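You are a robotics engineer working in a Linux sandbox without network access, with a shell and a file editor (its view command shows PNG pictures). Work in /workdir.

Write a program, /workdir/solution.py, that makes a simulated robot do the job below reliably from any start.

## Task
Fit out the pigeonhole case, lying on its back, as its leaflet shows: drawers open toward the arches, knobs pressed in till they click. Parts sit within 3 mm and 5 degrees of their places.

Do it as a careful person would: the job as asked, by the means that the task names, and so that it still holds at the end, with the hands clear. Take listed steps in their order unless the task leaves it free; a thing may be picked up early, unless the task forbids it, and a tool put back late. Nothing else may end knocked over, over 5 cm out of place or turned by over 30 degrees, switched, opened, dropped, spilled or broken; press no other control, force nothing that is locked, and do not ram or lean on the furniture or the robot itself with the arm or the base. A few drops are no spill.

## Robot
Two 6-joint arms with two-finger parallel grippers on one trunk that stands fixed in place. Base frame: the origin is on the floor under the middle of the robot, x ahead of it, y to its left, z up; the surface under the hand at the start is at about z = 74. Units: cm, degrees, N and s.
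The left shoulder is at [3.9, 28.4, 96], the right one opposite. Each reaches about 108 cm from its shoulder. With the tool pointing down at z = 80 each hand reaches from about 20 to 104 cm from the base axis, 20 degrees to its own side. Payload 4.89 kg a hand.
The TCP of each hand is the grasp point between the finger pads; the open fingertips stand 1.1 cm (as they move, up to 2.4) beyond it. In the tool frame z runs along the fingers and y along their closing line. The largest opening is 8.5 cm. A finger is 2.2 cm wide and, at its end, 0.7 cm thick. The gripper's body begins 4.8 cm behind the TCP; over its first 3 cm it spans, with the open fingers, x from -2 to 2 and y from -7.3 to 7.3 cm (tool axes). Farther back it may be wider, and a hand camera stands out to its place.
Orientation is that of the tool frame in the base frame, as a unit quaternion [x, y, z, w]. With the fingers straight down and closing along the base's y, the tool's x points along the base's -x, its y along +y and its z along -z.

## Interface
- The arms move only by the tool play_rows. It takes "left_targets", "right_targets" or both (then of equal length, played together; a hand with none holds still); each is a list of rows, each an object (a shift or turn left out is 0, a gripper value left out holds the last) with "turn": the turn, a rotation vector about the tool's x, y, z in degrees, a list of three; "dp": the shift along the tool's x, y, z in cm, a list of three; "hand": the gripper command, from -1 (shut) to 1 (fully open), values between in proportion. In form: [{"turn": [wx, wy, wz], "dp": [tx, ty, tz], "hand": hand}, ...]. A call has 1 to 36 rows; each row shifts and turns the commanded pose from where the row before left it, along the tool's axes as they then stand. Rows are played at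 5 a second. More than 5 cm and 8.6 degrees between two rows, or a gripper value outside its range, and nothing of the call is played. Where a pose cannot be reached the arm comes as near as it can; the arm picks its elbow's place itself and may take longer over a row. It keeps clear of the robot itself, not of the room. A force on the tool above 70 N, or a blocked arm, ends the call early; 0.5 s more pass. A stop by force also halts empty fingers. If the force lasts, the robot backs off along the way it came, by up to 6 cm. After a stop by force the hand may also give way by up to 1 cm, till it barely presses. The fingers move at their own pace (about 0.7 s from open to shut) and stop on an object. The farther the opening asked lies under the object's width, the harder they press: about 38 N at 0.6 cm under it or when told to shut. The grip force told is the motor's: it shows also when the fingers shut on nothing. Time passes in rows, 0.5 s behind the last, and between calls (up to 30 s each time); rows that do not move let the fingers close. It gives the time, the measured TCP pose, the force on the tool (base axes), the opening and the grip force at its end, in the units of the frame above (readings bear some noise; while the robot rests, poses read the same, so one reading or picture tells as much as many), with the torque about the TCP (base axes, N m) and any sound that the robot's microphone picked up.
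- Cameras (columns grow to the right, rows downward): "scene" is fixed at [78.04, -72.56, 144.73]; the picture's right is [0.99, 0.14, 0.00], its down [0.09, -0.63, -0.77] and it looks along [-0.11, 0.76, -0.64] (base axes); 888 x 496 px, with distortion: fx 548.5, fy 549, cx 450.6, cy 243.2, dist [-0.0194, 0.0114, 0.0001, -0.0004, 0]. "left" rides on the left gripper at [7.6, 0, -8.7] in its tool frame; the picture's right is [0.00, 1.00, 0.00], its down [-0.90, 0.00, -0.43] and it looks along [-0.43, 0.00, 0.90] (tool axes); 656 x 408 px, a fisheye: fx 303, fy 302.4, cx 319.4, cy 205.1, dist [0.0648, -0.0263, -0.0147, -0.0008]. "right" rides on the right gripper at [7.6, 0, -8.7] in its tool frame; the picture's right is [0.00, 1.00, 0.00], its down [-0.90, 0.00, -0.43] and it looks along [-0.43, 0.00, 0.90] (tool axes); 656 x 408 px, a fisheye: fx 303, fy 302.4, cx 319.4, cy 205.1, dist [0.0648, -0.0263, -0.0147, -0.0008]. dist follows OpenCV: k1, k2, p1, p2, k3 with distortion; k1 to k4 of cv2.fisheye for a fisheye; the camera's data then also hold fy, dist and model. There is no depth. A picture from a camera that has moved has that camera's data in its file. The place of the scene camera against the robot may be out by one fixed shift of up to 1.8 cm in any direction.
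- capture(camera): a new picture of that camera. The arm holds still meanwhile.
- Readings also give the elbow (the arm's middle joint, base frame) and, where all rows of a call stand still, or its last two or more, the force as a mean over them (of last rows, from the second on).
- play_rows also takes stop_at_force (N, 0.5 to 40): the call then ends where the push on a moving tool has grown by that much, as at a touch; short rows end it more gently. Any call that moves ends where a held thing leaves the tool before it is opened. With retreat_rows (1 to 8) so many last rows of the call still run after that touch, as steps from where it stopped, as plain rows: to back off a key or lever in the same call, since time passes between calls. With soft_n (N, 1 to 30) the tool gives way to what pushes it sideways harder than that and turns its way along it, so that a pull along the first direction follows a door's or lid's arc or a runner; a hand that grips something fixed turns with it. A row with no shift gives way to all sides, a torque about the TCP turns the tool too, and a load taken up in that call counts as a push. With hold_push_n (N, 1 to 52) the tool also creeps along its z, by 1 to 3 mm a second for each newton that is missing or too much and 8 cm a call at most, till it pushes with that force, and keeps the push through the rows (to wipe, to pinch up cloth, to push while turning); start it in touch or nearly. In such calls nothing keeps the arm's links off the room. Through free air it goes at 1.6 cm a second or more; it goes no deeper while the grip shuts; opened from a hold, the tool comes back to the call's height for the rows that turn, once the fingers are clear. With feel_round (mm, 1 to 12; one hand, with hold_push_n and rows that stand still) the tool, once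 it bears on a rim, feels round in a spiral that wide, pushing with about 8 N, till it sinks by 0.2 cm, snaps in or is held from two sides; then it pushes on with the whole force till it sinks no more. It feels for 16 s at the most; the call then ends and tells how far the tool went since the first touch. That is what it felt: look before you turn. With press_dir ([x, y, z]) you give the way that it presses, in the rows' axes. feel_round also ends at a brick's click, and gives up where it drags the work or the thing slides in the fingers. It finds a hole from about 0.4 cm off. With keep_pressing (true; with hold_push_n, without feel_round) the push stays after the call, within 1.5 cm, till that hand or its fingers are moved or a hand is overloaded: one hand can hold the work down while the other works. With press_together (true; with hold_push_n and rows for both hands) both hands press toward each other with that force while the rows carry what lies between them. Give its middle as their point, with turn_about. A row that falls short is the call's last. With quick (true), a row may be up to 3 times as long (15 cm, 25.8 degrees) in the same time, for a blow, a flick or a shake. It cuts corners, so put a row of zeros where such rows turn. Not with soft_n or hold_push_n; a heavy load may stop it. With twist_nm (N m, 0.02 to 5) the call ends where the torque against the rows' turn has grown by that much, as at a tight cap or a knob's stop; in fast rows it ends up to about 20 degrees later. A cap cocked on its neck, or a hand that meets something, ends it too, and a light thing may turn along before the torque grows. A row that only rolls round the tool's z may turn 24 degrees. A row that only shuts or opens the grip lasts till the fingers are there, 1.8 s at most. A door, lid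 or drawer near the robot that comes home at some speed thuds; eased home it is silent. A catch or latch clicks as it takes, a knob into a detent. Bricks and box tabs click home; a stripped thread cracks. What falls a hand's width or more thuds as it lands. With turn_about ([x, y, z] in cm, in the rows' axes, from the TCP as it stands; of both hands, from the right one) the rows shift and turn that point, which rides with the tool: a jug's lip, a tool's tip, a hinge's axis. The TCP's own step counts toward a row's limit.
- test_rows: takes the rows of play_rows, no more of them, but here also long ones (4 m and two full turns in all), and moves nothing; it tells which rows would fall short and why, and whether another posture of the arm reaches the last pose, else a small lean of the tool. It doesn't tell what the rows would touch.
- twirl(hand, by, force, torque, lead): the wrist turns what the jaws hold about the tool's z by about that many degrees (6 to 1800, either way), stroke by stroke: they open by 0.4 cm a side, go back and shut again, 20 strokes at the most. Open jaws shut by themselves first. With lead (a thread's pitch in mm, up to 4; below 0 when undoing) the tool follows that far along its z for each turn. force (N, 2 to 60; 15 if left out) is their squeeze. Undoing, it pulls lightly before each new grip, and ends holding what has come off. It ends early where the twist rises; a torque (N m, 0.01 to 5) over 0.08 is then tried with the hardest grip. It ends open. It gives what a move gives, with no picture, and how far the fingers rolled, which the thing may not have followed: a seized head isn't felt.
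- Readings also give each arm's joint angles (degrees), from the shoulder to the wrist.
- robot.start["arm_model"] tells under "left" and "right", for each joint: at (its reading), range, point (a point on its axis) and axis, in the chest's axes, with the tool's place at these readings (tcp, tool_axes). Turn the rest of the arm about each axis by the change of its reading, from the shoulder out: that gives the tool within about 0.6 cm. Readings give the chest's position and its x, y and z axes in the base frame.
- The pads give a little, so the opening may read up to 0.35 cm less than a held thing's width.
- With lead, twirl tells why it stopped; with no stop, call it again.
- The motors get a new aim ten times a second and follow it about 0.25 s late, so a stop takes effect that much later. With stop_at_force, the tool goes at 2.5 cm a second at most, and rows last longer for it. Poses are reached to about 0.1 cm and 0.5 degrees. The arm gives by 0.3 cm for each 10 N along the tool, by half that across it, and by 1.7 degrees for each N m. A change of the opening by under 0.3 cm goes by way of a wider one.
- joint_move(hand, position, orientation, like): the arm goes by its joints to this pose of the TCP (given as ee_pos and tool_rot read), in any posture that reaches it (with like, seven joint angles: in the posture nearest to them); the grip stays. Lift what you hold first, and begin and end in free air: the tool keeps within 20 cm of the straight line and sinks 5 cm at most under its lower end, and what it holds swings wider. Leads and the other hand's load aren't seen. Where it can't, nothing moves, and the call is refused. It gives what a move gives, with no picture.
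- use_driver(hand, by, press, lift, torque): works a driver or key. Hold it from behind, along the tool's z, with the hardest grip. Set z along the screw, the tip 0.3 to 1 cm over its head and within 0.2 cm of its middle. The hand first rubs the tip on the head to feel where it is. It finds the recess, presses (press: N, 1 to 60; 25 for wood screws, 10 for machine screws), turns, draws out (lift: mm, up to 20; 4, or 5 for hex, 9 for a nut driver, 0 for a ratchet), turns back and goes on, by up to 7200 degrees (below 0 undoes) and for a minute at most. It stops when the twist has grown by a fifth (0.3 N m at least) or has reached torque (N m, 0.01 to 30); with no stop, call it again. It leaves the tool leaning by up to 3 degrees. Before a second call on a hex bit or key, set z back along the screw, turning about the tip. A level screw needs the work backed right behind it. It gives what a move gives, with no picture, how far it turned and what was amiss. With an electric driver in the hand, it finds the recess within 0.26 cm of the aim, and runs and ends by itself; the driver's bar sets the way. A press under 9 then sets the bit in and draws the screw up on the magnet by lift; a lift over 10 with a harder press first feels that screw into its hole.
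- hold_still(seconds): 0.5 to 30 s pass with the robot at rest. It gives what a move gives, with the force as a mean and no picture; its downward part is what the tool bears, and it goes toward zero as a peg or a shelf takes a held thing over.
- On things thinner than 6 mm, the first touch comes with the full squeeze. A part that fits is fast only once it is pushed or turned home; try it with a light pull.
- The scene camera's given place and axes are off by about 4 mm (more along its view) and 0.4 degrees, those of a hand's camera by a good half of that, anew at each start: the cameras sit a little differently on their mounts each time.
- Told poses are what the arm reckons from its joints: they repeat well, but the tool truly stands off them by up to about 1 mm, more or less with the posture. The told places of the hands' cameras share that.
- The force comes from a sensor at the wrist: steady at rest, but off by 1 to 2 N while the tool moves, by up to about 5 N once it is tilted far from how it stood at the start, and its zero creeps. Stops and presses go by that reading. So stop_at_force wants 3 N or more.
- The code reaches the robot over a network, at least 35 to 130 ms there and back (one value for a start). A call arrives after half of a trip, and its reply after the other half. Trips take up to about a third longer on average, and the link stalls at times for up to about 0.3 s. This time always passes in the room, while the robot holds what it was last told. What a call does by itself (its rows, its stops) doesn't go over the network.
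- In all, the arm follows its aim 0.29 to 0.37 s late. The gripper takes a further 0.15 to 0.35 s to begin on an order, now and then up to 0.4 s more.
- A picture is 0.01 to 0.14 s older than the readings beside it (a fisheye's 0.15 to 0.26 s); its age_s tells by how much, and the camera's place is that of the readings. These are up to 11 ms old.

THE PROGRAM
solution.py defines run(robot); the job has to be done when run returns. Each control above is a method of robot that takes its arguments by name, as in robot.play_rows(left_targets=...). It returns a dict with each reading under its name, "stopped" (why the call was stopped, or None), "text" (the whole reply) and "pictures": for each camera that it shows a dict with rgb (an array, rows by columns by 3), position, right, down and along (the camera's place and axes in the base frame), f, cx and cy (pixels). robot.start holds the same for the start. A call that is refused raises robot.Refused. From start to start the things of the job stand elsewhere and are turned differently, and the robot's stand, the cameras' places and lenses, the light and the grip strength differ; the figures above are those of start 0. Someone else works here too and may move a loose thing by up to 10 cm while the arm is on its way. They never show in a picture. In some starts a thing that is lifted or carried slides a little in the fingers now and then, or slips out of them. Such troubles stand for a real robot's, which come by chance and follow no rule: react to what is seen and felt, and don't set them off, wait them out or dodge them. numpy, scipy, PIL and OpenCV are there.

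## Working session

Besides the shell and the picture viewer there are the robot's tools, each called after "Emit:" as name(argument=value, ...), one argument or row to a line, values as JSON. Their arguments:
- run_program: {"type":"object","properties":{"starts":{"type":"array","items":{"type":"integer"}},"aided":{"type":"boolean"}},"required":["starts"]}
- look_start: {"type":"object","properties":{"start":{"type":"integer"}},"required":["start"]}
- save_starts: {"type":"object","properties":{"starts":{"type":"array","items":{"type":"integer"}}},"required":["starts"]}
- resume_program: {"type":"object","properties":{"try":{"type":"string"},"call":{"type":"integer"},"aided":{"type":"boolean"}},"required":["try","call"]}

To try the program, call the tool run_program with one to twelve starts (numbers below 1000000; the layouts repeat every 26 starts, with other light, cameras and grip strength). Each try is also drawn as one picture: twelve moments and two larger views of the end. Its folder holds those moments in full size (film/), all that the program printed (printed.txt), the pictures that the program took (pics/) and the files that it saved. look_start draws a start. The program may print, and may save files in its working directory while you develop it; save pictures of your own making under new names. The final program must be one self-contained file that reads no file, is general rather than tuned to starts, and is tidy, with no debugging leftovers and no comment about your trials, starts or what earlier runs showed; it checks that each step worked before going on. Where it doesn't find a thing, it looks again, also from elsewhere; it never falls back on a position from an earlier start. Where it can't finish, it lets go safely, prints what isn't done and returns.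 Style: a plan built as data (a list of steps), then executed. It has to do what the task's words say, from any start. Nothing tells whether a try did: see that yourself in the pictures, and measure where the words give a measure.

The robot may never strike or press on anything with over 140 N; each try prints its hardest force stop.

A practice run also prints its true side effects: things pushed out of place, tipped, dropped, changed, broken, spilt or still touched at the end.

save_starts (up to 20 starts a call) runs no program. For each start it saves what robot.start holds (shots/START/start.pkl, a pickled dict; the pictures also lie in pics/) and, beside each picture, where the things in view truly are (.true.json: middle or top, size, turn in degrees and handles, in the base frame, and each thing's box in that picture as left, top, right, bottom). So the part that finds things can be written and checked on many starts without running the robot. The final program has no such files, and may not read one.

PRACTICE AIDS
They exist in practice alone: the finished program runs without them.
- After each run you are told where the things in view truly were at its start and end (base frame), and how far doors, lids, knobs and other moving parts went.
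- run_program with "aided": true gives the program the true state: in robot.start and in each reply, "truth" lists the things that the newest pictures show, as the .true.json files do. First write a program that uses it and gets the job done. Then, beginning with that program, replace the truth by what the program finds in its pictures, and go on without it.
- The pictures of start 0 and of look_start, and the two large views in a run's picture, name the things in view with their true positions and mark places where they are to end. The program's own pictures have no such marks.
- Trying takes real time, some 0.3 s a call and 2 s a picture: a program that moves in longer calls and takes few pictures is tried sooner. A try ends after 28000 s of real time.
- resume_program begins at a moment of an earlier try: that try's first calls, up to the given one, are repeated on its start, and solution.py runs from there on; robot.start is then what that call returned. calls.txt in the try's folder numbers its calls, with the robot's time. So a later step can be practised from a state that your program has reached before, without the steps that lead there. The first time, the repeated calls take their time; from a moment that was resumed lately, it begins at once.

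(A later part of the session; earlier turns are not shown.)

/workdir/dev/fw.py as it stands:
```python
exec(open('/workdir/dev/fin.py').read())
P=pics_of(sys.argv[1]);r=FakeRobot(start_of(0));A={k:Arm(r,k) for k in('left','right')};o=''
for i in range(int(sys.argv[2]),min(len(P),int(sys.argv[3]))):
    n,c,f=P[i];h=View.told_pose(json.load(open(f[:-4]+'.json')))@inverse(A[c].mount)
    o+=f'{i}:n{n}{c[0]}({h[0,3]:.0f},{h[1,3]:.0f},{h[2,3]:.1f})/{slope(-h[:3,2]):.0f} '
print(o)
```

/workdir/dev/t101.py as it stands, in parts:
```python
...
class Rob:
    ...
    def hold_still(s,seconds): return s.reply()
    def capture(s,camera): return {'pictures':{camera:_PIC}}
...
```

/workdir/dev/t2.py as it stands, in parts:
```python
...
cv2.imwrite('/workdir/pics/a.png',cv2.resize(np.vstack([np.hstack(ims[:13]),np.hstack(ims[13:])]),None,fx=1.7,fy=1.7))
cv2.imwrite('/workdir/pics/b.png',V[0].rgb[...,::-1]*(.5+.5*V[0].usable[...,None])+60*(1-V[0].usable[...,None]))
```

View /workdir/pics/a.png

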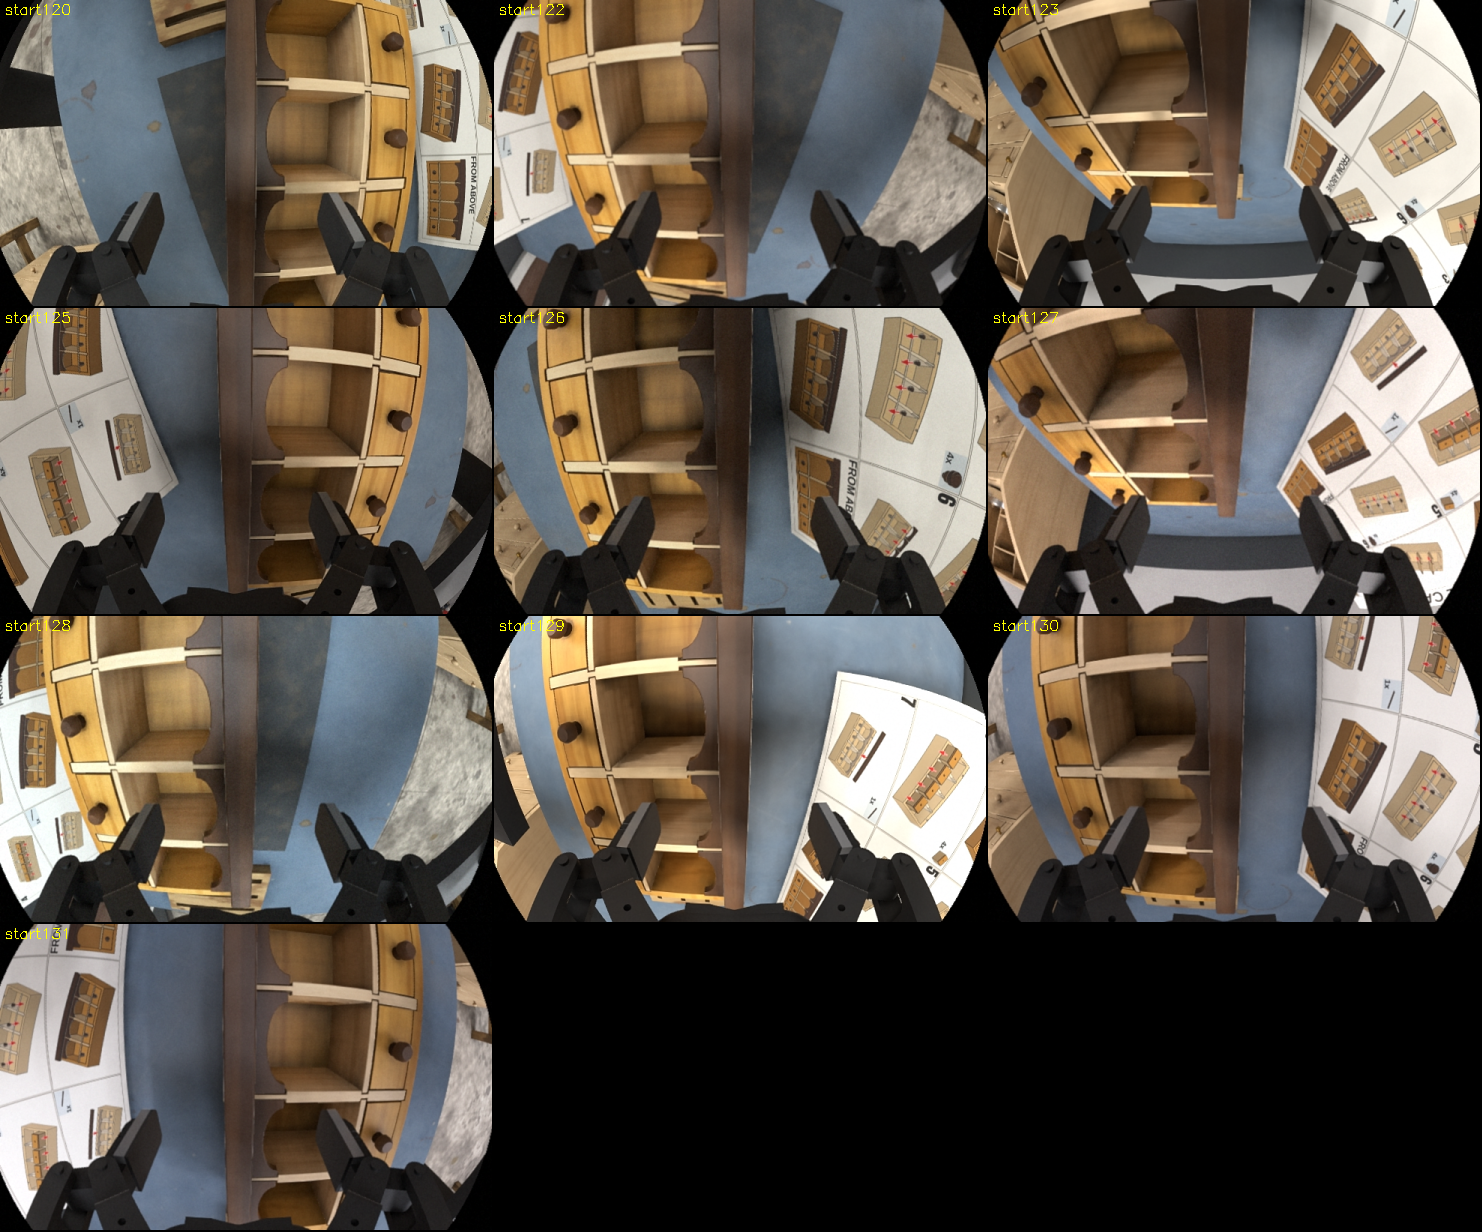

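```bash
cd /workdir; cat > dev/ends2.py <<'E'
import cv2,glob,sys,numpy as np
o=[]
for r in sys.argv[1:]:
    im=cv2.imread(sorted(glob.glob(f'/workdir/runs/{r}/film/*'))[-1])
    h=cv2.cvtColor(im,cv2.COLOR_BGR2HSV);m=((h[...,0]>10)&(h[...,0]<25)&(h[...,1]>150)&(h[...,2]>130)).astype(np.float32)
    y,x=np.unravel_index(cv2.GaussianBlur(m,(0,0),25).argmax(),m.shape)
    c=cv2.warpAffine(im,np.float32([[2,0,180-2*x],[0,2,150-2*y]]),(360,300),flags=cv2.INTER_CUBIC)
    cv2.putText(c,r[4:],(4,14),0,.5,(0,255,255));o.append(c)
while len(o)%4:o.append(o[0]*0)
cv2.imwrite('/workdir/pics/b.png',np.vstack([np.hstack(o[k:k+4]) for k in range(0,len(o),4)]))
E
python dev/ends2.py 031_start120 031_start122 031_start123 031_start125 031_start126 031_start127 031_start128 031_start129 031_start130 031_start131; cat runs/031_start124/printed.txt; python dev/fw.py 031_start124 24 400
```

```text
Stopped: no divider can be taken to its place.  Not fitted: 2 x divider, 4 x slat, 4 x drawer, 4 x knob, 4 x valance, 1 x cornice
24:n99r(82,14,91.1)/27 25:n103r(67,22,98.1)/15 26:n106r(70,18,92.0)/0 27:n113l(46,41,89.5)/1 28:n117l(46,41,82.8)/0 29:n122l(46,41,82.7)/1 30:n130l(78,14,102.0)/0 31:n134l(82,11,102.1)/0 32:n137l(79,12,102.0)/0 33:n141l(83,15,102.0)/1 34:n144l(86,15,93.0)/20 35:n147l(79,20,93.1)/20 36:n150l(75,15,93.0)/20 37:n154l(76,9,93.0)/20 38:n157l(81,7,93.1)/20 39:n163l(49,37,89.6)/0 40:n166l(49,37,82.8)/1 41:n175l(49,37,82.7)/1 42:n179l(81,13,95.3)/1 43:n182l(81,13,93.0)/2 44:n210l(81,13,92.7)/2 45:n243l(81,14,92.8)/1 46:n280l(81,14,94.7)/3 47:n285l(81,13,92.8)/0 48:n289l(81,13,89.2)/0 49:n297l(81,13,89.1)/1 50:n301l(81,13,95.3)/1 51:n304l(81,13,93.0)/0 52:n326l(81,13,92.9)/1 53:n349l(81,13,92.9)/0 54:n372l(81,13,92.9)/2 55:n377l(81,13,93.4)/3 56:n396l(81,13,94.4)/3 57:n416l(81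,13,94.5)/2 58:n441l(81,13,94.5)/0 59:n473l(81,13,94.5)/1 60:n496l(80,13,94.4)/1 61:n518l(81,13,94.5)/2 62:n544l(81,13,94.4)/1 63:n572l(81,13,94.4)/2 64:n613l(78,14,105.3)/0 65:n616l(70,21,105.5)/0 66:n619l(80,15,105.5)/0 67:n622l(69,22,105.5)/0 68:n627l(53,34,89.6)/10 69:n630l(52,34,83.0)/10 70:n635l(52,34,82.9)/10 71:n642l(58,32,102.0)/1 72:n645l(61,29,102.1)/0 73:n648l(58,30,102.0)/0 74:n651l(62,33,102.0)/0 75:n656l(67,30,93.1)/20 76:n660l(59,38,93.0)/20 77:n663l(54,33,93.1)/20 78:n666l(56,27,93.0)/20 79:n669l(62,25,93.1)/20 80:n674l(45,40,89.4)/3 81:n678l(45,40,83.9)/3 82:n686l(45,40,83.8)/3 83:n690l(81,14,95.7)/10 84:n693l(81,14,93.1)/10 85:n733l(81,13,88.8)/10 
```

View /workdir/pics/b.png

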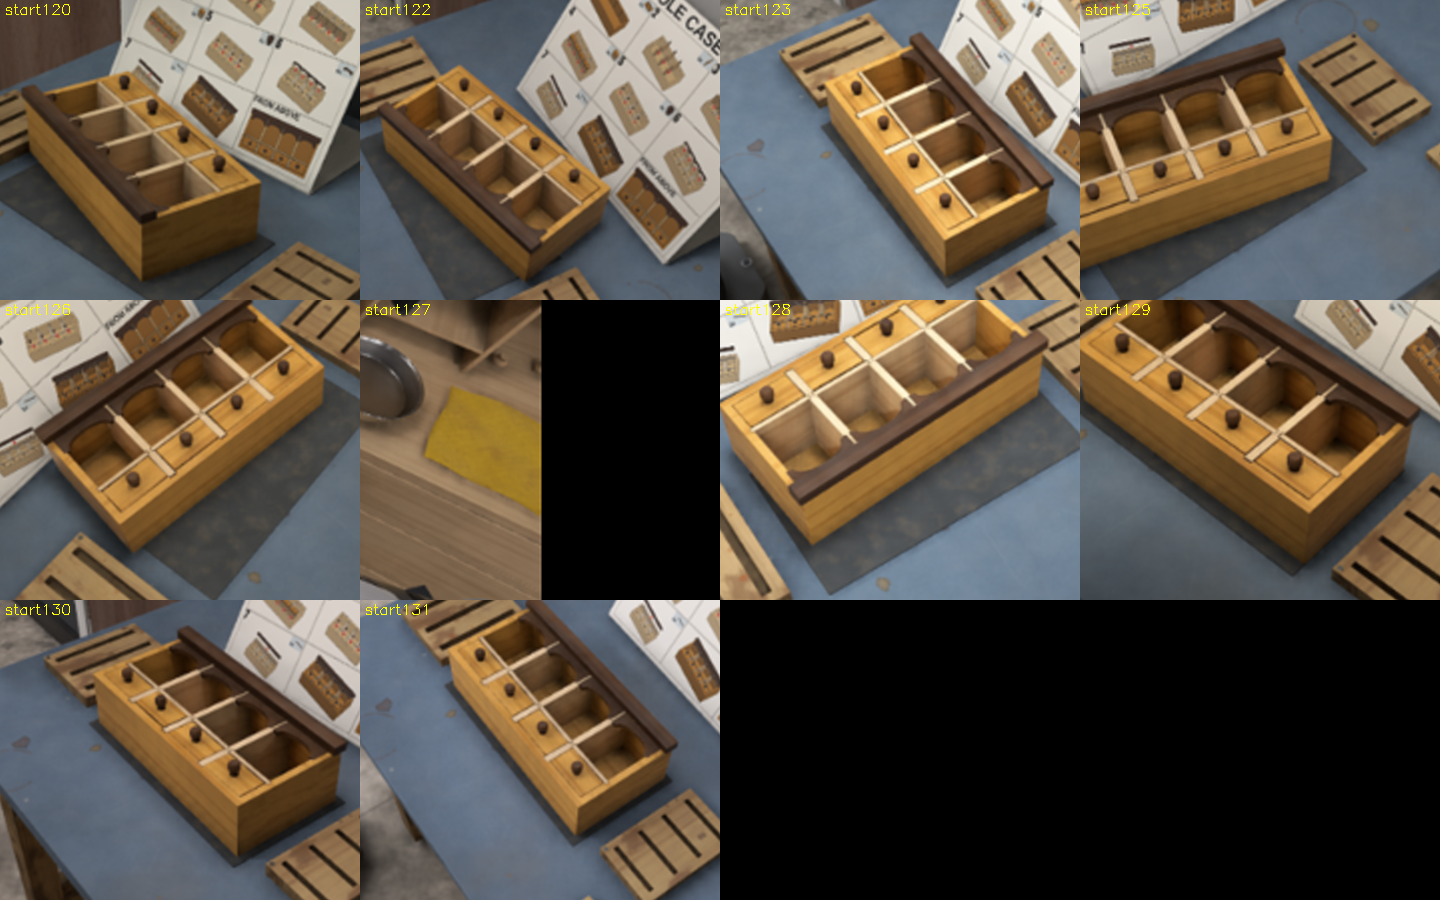

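```bash
cd /workdir; python - <<'E'
import cv2,glob,numpy as np
cv2.imwrite('pics/b.png',np.hstack([cv2.imread(sorted(glob.glob(f'runs/031_start{n}/film/*'))[-1]) for n in (127,128)]))
E
python dev/fin.py 4 0.56 031_start124:29,30,34,42,43,46,48,52,63,70,71,85
```

```text
(no output)
```

View /workdir/pics/b.png

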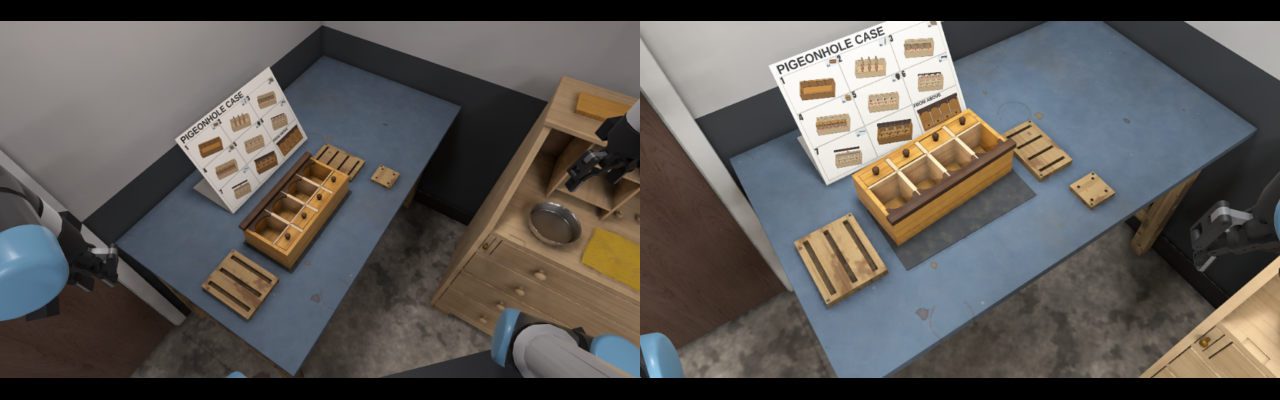

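View /workdir/pics/a.png

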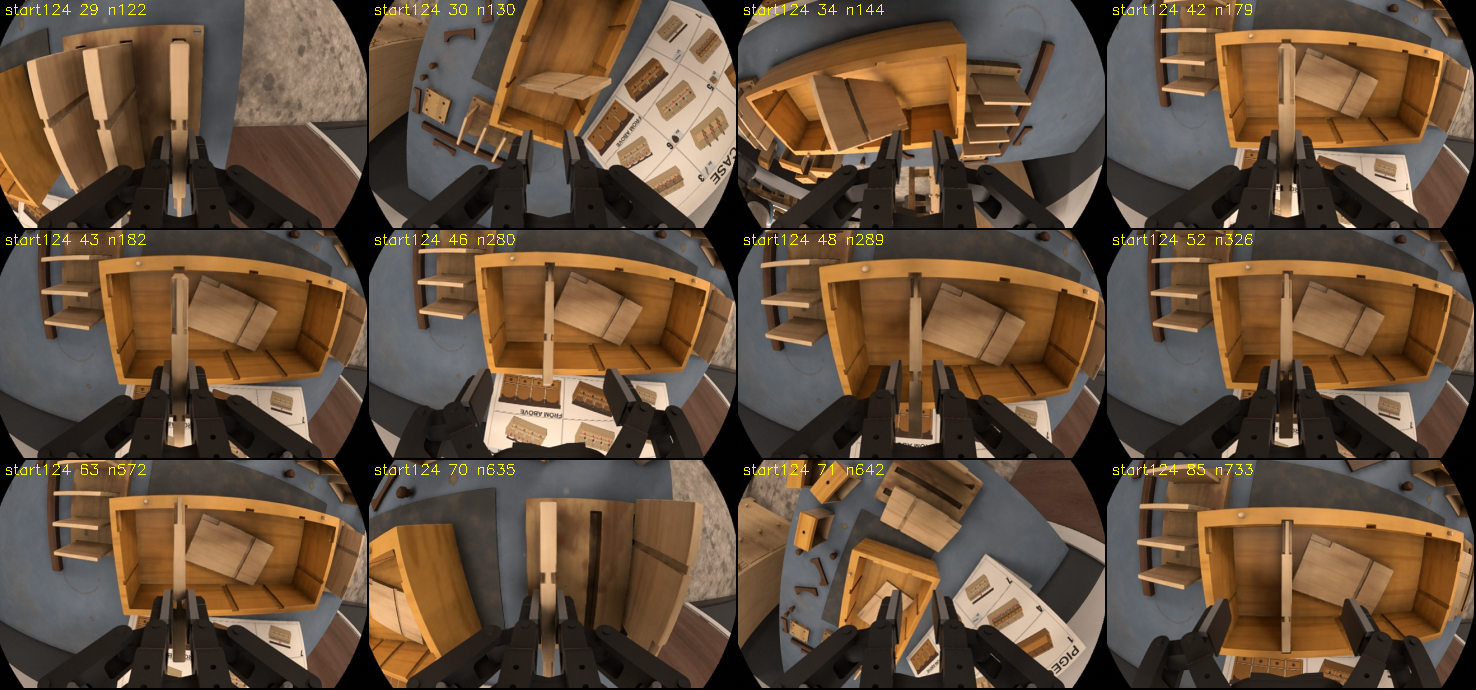

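```bash
cd /workdir; cat > solution.py <<'E'
import cv2
def run(robot):
    print(robot.start["text"])
    for k in range(2):
        r = robot.capture(camera="scene")
        r = robot.capture(camera="left")
        print(robot.hold_still(seconds=0.5)["text"][:400])
E
```

```text
(no output)
```

Emit:
resume_program(
  try="031_start121",
  call=517,
)

```text
start 121: the program ran to its end; ended at 854 s after 6 calls; force stops 0; side effects: case drawer1 on the floor; case drawer2 on the floor; picture: runs/032_start121/film.png
truly, at the start (base frame, cm): pigeonhole case middle [67.9, 15.3, 79.2], turned -68.0 degrees; grooved divider middle [41.9, 37.0, 78.6], turned -45.0 degrees; grooved divider middle [45.3, 33.6, 78.6], turned -45.0 degrees; grooved divider middle [48.7, 30.2, 78.6], turned -45.0 degrees; shelf slat middle [79.7, -9.4, 78.6], turned -45.0 degrees; stamp drawer middle [27.7, 24.2, 78.2], turned -120.0 degrees; arched valance middle [57.2, -3.5, 74.4], turned -53.0 degrees; shelf slat middle [82.8, -6.3, 78.6], turned -45.0 degrees; stamp drawer middle [35.0, 18.6, 78.2], turned -46.0 degrees; arched valance middle [47.9, -1.4, 74.4], turned -52.0 degrees; shelf slat middle [85.9, -3.2, 78.6], turned -45.0 degrees; stamp drawer middle [43.4, 11.8, 78.2], turned 132.0 degrees; arched valance middle [76.1, -13.1, 74.4], turned 135.0 degrees; shelf slat middle [89.0, -0.1, 78.6], turned -45.0 degrees; stamp drawer middle [50.2, 5.1, 78.2], turned -59.0 degrees; arched valance middle [66.1, -15.9, 74.4], turned 141.0 degrees
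truly, at the end (base frame, cm): pigeonhole case middle [67.9, 15.3, 79.2], turned -68.0 degrees; grooved divider middle [64.7, 22.8, 79.0], turned -68.0 degrees; grooved divider middle [67.8, 15.3, 79.0], turned -68.0 degrees; grooved divider middle [70.7, 7.6, 79.0], turned -68.0 degrees; shelf slat middle [63.7, 18.1, 79.0], turned -67.0 degrees; stamp drawer middle [41.4, 56.2, 1.9], turned -72.0 degrees; arched valance middle [57.2, -3.5, 74.4], turned -53.0 degrees; shelf slat middle [66.8, 10.4, 79.0], turned -69.0 degrees; stamp drawer middle [9.0, 114.5, 3.5], turned 68.0 degrees; arched valance middle [47.9, -1.4, 74.4], turned -52.0 degrees; shelf slat middle [60.7, 25.7, 79.0], turned 111.0 degrees; stamp drawer middle [43.6, 11.4, 78.2], turned 133.0 degrees; arched valance middle [76.1, -13.1, 74.4], turned 135.0 degrees; shelf slat middle [69.8, 2.8, 79.0], turned -68.0 degrees; stamp drawer middle [50.2, 5.1, 78.2], turned -59.0 degrees; arched valance middle [66.1, -15.9, 74.4], turned 141.0 degrees
time: 851.0
left_ee_pos: [38.88, 21.62, 95.91]
left_tool_rot: [-0.374, 0.927, 0.0, 0.003]
left_ft_force: [0.3, 0.2, -0.3]
left_wrist_torque: [-0.01, 0.03, 0.02]
left_grip_width: 0.0
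left_grasp_force: 28.4
left_joint angles: [11.6, -12.0, 0.0, 128.5, 116.7, 90.2, 55.5]
left_elbow: [-2.8, 43.09, 137.59]
right_ee_pos: [36.17, -46.12, 117.74]
right_tool_rot: [0.0, 1.0, 0.001, 0.002]
right_ft_force: [0.3, -0.4, -0.5]
right_wrist_torque: [0.06, 0.02, -0.01]
right_grip_width: 8.53
right_grasp_force: 0.0
right_joint angles: [-34.0, -29.5, 0.0, 106.3, 76.9, 89.9, -34.1]
right_elbow: [-10.92, -29.71, 132.99]
left joints allow a turn about the tool's z of: [230.0, -120.0]
chest position: [-0.0, -0.01, 96.01]
chest axes: [[1.0, 0.0, 0.0], [0.0, 1.0, 0.0], [0.0, 0.0, 1.0]]
heard: thud
stopped in row 18 (left hand): the held thing left the tool; the commanded pose is now the measured one
time: 852.4
left_ee_pos: [38.88, 21.62, 95.9]
left_tool_rot: [-0.374, 0.927, 0.001, 0.002]
left_ft_force: [0.4, 0.2, -0.2]
left_mean force: [0.4, 0.33, -0.22]
left_wrist_torque: [-0.02, 0.04, 0.03]
left_grip_width: 0.0
left_grasp_force: 28.4
left_joint angles: [11.6, -12.0, 0.0, 128.5, 116.7, 90.2, 55.5]
left_elbow: [-2.8, 43.09, 137.59]
right_ee_pos: [36.17, -46.12, 117.74]
right_tool_rot: [0.0, 
time: 853.8
left_ee_pos: [38.88, 21.62, 95.9]
left_tool_rot: [-0.374, 0.927, 0.001, 0.002]
left_ft_force: [0.7, 0.6, -0.5]
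left_mean force: [0.58, 0.48, -0.44]
left_wrist_torque: [-0.08, 0.09, 0.04]
left_grip_width: 0.0
left_grasp_force: 28.4
left_joint angles: [11.6, -12.0, 0.0, 128.5, 116.7, 90.2, 55.5]
left_elbow: [-2.8, 43.09, 137.59]
right_ee_pos: [36.17, -46.12, 117.74]
right_tool_rot: [0.0,
```

```bash
cd /workdir; cp dev/final_031.py solution.py
```

```text
(no output)
```

```bash
cd /workdir; python dev/fin.py 4 0.56 031_start124:30,31,32,33,35,36,37,38,39,71,74,77; sed -n 44,69p src/80_fitter.py; cat src/50_parts.py
```

```text
            seen = agreement(views[-1], kind.shape, near, others)
            note("pick", support, seen, as_step(inverse(part.pose) @ pose))
            if support < 0.33 or seen < 0.25:
                raise Trouble(f"the {kind.name} is not where it was")
            part.pose = pose
            grasp = pose @ grip.swing @ move.hold
            if descend:
                near = self.just_over(part, grasp, grip.opening)
                over = arm.lifted(near, grip.opening)
                arm.play(line(arm.pose, over) + line(over, near, 0.5) + line(near, grasp, 0.2),
                         stop_at_force=5)
                if distance(arm.pose, grasp) > 0.4:
                    raise Trouble(f"the fingers met something beside the {kind.name}")
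        arm.settle(grasp)
        arm.grip(0)
        off = as_step(inverse(grasp) @ arm.pose) * (1, 0, 1, 0, 1, 0)
        self.check_held(move)
        view, spread = arm.look(), (0.07, 0.03, 0, kind is KNOB, 0, 0)
        pose, support = fit([view], kind.shape, view.hand @ inverse(move.hold @ as_pose(off)), spread,
                            others, pivot=grip.pivot)
        note("shut", arm.opening, off, support, as_step(move.hold @ as_pose(off) @ inverse(view.hand) @ pose))
        if support < 0.15:
            raise Trouble(f"the {kind.name} is not seen in the fingers")
        arm.load = Thing(kind, inverse(view.hand) @ pose)
        bench.things.remove(part)

# --------------------------------------------------------------- the case and its parts
# In the case's frame, y points from the drawers to the arches.

RIM = TABLE + 9.3
TABLE_DEPTH = 70
FURNITURE = stack(box((-10, 150), (-10, TABLE_DEPTH), (-9, 0)),     # in the table's frame: its top,
                  box((-10, 150), (TABLE_DEPTH - 2, 90), (0, 99)),  # the walls behind and beside it,
                  box((119, 150), (-150, 90), (0, 99)),
                  box((66, 150), (-150, -25), (-9, 5)),             # and the bureau with its slope
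                  box((90, 150), (-150, -25), (-9, 32)),
                  shift(71, 0, 2) @ turn(y=-55) @ box((0, 36), (-150, -26), (-20, 0)))
GROOVES = (-8.2, 0.0, 8.2)
BAYS = (-12.3, -4.1, 4.1, 12.3)
DOWELS = (-12.3, 12.3)


@dataclass(eq=False)
class Kind:
    """A kind of thing: its shape, how it looks on the table and how it may be held."""
    name: str
    shape: object
    boxes: np.ndarray
    top: float = 0.0            # the height of its top where it waits
    colour: object = None
    score: float = 0.0          # the least match that counts as found
    count: int = 1
    period: int = 180           # turned by this much it is the same again
    rack: tuple = None          # the size of the rack that it waits in
    slots: tuple = ()           # where the rack's slots are
    grips: tuple = ()
    entry: float = 0.0          # how far over its place it first meets the case
    flush: bool = False         # its place has no room for the fingers
    thumb: tuple = (0, 0, 0)    # where it is pushed home
    fallen: tuple = ()          # other ways to rest: upper face, outline, period, how unlikely

    @property
    def height(self):
        return 2 * self.boxes[:, 2, 2].max()

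    @property
    def tall(self):
        return self.height > 8

    @property
    def length(self):
        return 2 * self.boxes[0, :2, :2].max()

    @property
    def size(self):
        """Half the length, depth and height of its first box."""
        return np.diag(self.boxes[0])[:3]

    @property
    def middle(self):
        return shift(*self.boxes[0, :3, 3])

    def flips(self, pose):
        """The four poses in which its box takes up the same room, the most upright first."""
        return sorted([pose @ self.middle @ turn(*half) @ inverse(self.middle)
                       for half in 180 * np.eye(4, 3)], key=lambda pose: -pose[2, 2])

    def resting(self, face):
        """Its pose on a floor at the origin, with this face up."""
        pose = inverse(as_pose(face))
        return shift(z=-lowest(pose @ self.boxes)) @ pose


@dataclass(eq=False)
class Thing:
    kind: Kind
    pose: np.ndarray
    fitted: bool = False

    @property
    def boxes(self):
        return self.pose @ self.kind.boxes

    @property
    def tilt(self):
        return slope(self.pose[:3, 2])

    @property
    def twins(self):
        """The poses that cannot be told from its own, and offer other grips."""
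        if self.kind is KNOB:
            return [self.pose @ turn(z=yaw) for yaw in range(0, 360, 45)]
        if self.kind is VALANCE:
            return [self.pose, self.pose @ shift(z=-self.kind.height) @ turn(y=180)]
        return self.kind.flips(self.pose) if self.kind is SLAT else [self.pose]


@dataclass(eq=False)
class Grip:
    """How the fingertips take a part: across `width`, along the part's y turned by `yaw`."""
    width: float
    depth: float
    yaw: float = 0.0
    aside: float = 0.0          # off the part's middle, across the closing line
    along: float = 0.0          # off the part's middle, along the closing line
    cost: float = 0.0
    risk: float = 0.0           # a further cost where the part is to be fitted with this grip
    slew: float = 0.0           # the fingers come askew by this much and turn the part as they shut
    slack: float = 0.35         # how far the shut fingers may be off the width
    face: tuple = (0,) * 6      # what counts as the top, as a step from the part's own

    @property
    def opening(self):
        return min(WIDE_OPEN, self.width + 1.4 + abs(self.slew) / 15)

    @property
    def pivot(self):
        """The middle of the pads in the part's frame, with y along the closing line."""
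        return as_pose(self.face) @ turn(z=self.yaw) @ shift(self.aside, self.along, -self.depth / 2)

    @property
    def swing(self):
        """How the part moves as the fingers shut."""
        return self.pivot @ turn(z=self.slew) @ inverse(self.pivot)

    def hold(self, flip, lean):
        """The tool's pose in the part's frame; leant, the fingertips' corners keep the depth."""
        ahead = 1.1 * np.sin(np.radians(lean))
        return (self.pivot @ turn(z=flip) @ down(ahead, 0, abs(ahead) - self.depth / 2, lean=lean)
                @ shift(z=-fingertip(self.width)))


def block(width, depth, height, x=0.0, y=0.0, top=0.0):
    return box((x - width / 2, x + width / 2), (y - depth / 2, y + depth / 2), (top - height, top))


def plain(name, width, depth, height, light=True, **facts):
    return Kind(name, Prism([rectangle(width, depth)], height, light=light),
                stack(block(width, depth, height)), **facts)


CASE_OPENING = mirrored([
    (0.55, -7.6), (0.55, -7.2), (7.65, -7.2), (7.65, -7.6), (8.75, -7.6), (8.75, -7.2),
    (15.9, -7.2), (15.9, -3.2), (16.2, -3.2), (16.2, -2.5), (15.9, -2.5), (15.9, 4.15),
    (16.2, 4.15), (16.2, 6.8), (8.75, 6.8), (8.75, 7.2), (7.65, 7.2), (7.65, 6.8),
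    (0.55, 6.8), (0.55, 7.2)])
DIVIDER_TOP = mirrored([(0.5, -7.3), (0.5, -3.0), (0.2, -3.0), (0.2, -2.3), (0.5, -2.3),
                        (0.5, 4.3), (0.2, 4.3), (0.2, 7.3)])
ARCH = [(3.1 * np.cos(angle), 1.3 * np.sin(angle) - 1.3) for angle in np.radians(range(84, 0, -13))]
VALANCE_TOP = mirrored([*ARCH, (3.13, -1.3), (3.85, -1.3), (3.85, 1.3)])
KNOB_RINGS = [(0.53, 0), (0.74, -0.25), (0.8, -0.6), (0.77, -1.0), (0.43, -1.42), (0.59, -1.85),
              (0.56, -2.0), (0.27, -2.01), (0.27, -2.6), (0.19, -2.7)]
KNOB_SIDE = (0, -0.785, -0.547, 79, 0, 0)
KNOB_FOOT = (0, 0, -2.7, 180, 0, 0)
SLAT_SIDE = (0, -0.3, -1.0, 90, 0, 0)
VALANCE_EDGES = [(0, -1.3, -0.45, 90, 0, 0), (0, 1.3, -0.45, -90, 0, 0)]
CORNICE_SIDE = (0, -1.075, -0.7, 90, 0, 0)
CORNICE_BACK = (0, 0, -1.4, 180, 0, 0)
CORNICE_FACES = [(2.15, 1.05, (0,) * 6), (1.4, 1.3, CORNICE_SIDE), (2.15, 1.05, CORNICE_BACK)]
DRAWER_SIDES = [(7.0, 90, (0, 1.9, -3.8, -90, 0, 0)), (7.0, 90, (0, -1.9, -3.8, 90, 0, 0)),
                (3.8, 0, (3.5, 0, -3.8, 0, 90, 0)), (3.8, 0, (-3.5, 0, -3.8, 0, -90, 0)),
                (7.0, 90, (0, 0, -8.5, 180, 0, 0))]

HOLE = [(0.35 * np.cos(angle), -0.35 * np.sin(angle)) for angle in np.radians(range(0, 360, 36))]
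DIVIDER_EDGE = Prism([DIVIDER_TOP], 0, 0.2)
DRAWER_FRONT = Prism([rectangle(7, 3.8), np.array(HOLE)], 0, 0.8)

CASE = Kind("case", Prism([rectangle(34, 16.8), CASE_OPENING[::-1]], 0, 0.4),
            stack(block(34, 1.2, 9, y=-7.8), block(34, 1.6, 9, y=7.6),
                  block(1.1, 16.8, 9, x=-16.45), block(1.1, 16.8, 9, x=16.45),
                  block(34, 16.8, 0.5, top=-8.5),
                  *[block(0.5, 0.5, 0.8, x, 7.6, 0.8) for x in DOWELS]))
EASEL = shift(z=0.5) @ turn(x=60.3)
LEAFLET = Kind("leaflet", Prism([rectangle(42, 29.7, y=14.85)], 0, 0.8),
               stack(box((-21.3, 21.3), (-0.6, 30.5), (-1, 0.25)),
                     inverse(EASEL) @ box((-21.3, 21.3), (13.5, 23.5), (0, 24))))
HOLDER = plain("knob holder", 7.8, 7.8, 1.4, top=1.4, colour=lit_wood, score=0.33, period=90)
DIVIDER = Kind("divider", Prism([DIVIDER_TOP], 8.5, bevel=0.023), stack(block(1, 14.6, 8.5)),
               top=8.9, colour=lit_wood, score=0.25, count=3, period=360,
               rack=(14.1, 17.6), slots=[(x, 0) for x in (-4.8, 0, 4.8)],
               grips=[Grip(1.0, depth, 90, aside, cost=abs(aside) / 3 + 4 * (depth < 2))
                      for depth in (2.6, 1.1) for aside in (0, -4, 4, -6.3, 6.3)],
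               entry=8.5)
SLAT = plain("slat", 7.7, 0.6, 8.5, top=8.9, colour=lit_wood, score=0.3, count=4,
             rack=(10.7, 17.1), slots=[(0, y) for y in (-6.6, -2.2, 2.2, 6.6)], entry=8.5,
             grips=[*[Grip(0.6, depth, 0, aside, cost=abs(aside) + 4 * (depth < 2))
                      for depth in (2.6, 1.1) for aside in (0, -2.7, 2.7)],
                    Grip(7.7, 0.5, 90, cost=2, face=SLAT_SIDE)])
DRAWER = plain("drawer", 7.0, 3.8, 8.5, top=8.5, colour=lit_wood, score=0.3, count=4, period=360,
               grips=[Grip(7.0, 1.3, 90), Grip(3.8, 1.1, cost=1),
                      *[Grip(7.0, 2.6, 90, y, cost=1, risk=np.inf) for y in (-1, 1)],
                      *[Grip(3.8, 2.0, 0, x, cost=2, risk=np.inf) for x in (-2.6, 2.6)],
                      *[Grip(width, 2.0, yaw, cost=1, risk=np.inf, slack=0.6, face=face)
                        for width, yaw, face in DRAWER_SIDES]],
               entry=8.5, flush=True)
KNOB = Kind("knob", Turned(KNOB_RINGS),
            stack(block(1.5, 1.5, 1.2), block(1, 1, 2), block(0.5, 0.5, 2.7)),
            top=2.7, colour=walnut, score=0.95, count=4, period=15, entry=0.7,
            fallen=[(KNOB_SIDE, Prism([mirrored(KNOB_RINGS[::-1]) + (0, 0.7)], 0), 360, 0),
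                    (KNOB_FOOT, Turned(KNOB_RINGS), 1, 0)],
            grips=[*[Grip(1.6, 1.5, yaw, aside, cost=3 * abs(aside), slack=0.25)
                     for aside in (0, -0.45, 0.45) for yaw in range(0, 180, 15)],
                   Grip(1.6, 2.55, 90, risk=np.inf, face=KNOB_FOOT, slack=0.6),
                   *[Grip(1.6, 1.47, 90, aside, cost=abs(aside), face=KNOB_SIDE)
                     for aside in (0.3, 0.7, -0.5)],
                   *[Grip(1.6 + 1.1 * abs(np.cos(yaw)), 1.47, np.degrees(yaw), aside,
                          -0.65 * np.cos(yaw), 2 + 3 * abs(aside), np.inf, face=KNOB_SIDE, slack=1.2)
                     for aside in (0, -0.5, 0.5) for yaw in np.radians(range(0, 180, 15))]])
VALANCE = Kind("valance", Prism([VALANCE_TOP], 0.9, 0.2, light=False, bevel=0.035),
               stack(block(7.7, 1.3, 0.9, y=0.65), *[block(1.5, 2.6, 0.9, x) for x in (-3.1, 3.1)]),
               top=0.9, colour=walnut, score=1.0, count=4, period=360,
               grips=(Grip(7.7, 0.5, 90), Grip(1.3, 0.5, along=0.65, risk=6),
                      *[Grip(2.6, 0.5, aside=x, cost=1.5, risk=np.inf) for x in (-3.3, 3.3)],
                      *[Grip(7.7, 0.5, 90, aside=y, cost=3) for y in (-0.9, 0.9)],
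                      *[Grip(width, 2.0, yaw, cost=1, risk=np.inf, face=face)
                        for width, yaw in ((7.7, 90), (0.9, 0)) for face in VALANCE_EDGES]),
               entry=0.9, flush=True, thumb=(1.5, 0.55, 0),
               fallen=[(VALANCE_EDGES[0], Prism([rectangle(7.7, 1.1)], 0), 180, 0.35)])
CORNICE = plain("cornice", 34.6, 2.15, 1.4, light=False, top=1.4, colour=walnut, score=0.7,
                grips=[Grip(width, depth, aside=x, cost=abs(x) / 2 + abs(slew) / 6, slew=slew,
                            risk=np.inf if slew or any(face) else 0, face=face)
                       for width, depth, face in CORNICE_FACES
                       for x in (0, -4, 4, -8, 8, -13, 13) for slew in (0, -20, 20, -35, 35)],
                entry=0.8, fallen=[(CORNICE_SIDE, Prism([rectangle(34.6, 1.6)], 0), 180, 0.2)])

# The leaflet's steps: a kind of part, and where the tops of these parts belong in the case.
PLAN = [(DIVIDER, [shift(x, -0.24) for x in GROOVES]),
        (SLAT, [shift(x, -2.85) for x in BAYS]),
        (DRAWER, [shift(x, -5.2) for x in BAYS]),
        (KNOB, [shift(x, -5.2, 2.0) for x in BAYS]),
        (VALANCE, [shift(x, 5.45) for x in BAYS]),
        (CORNICE, [shift(0, 7.65, 1.4)])]
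```

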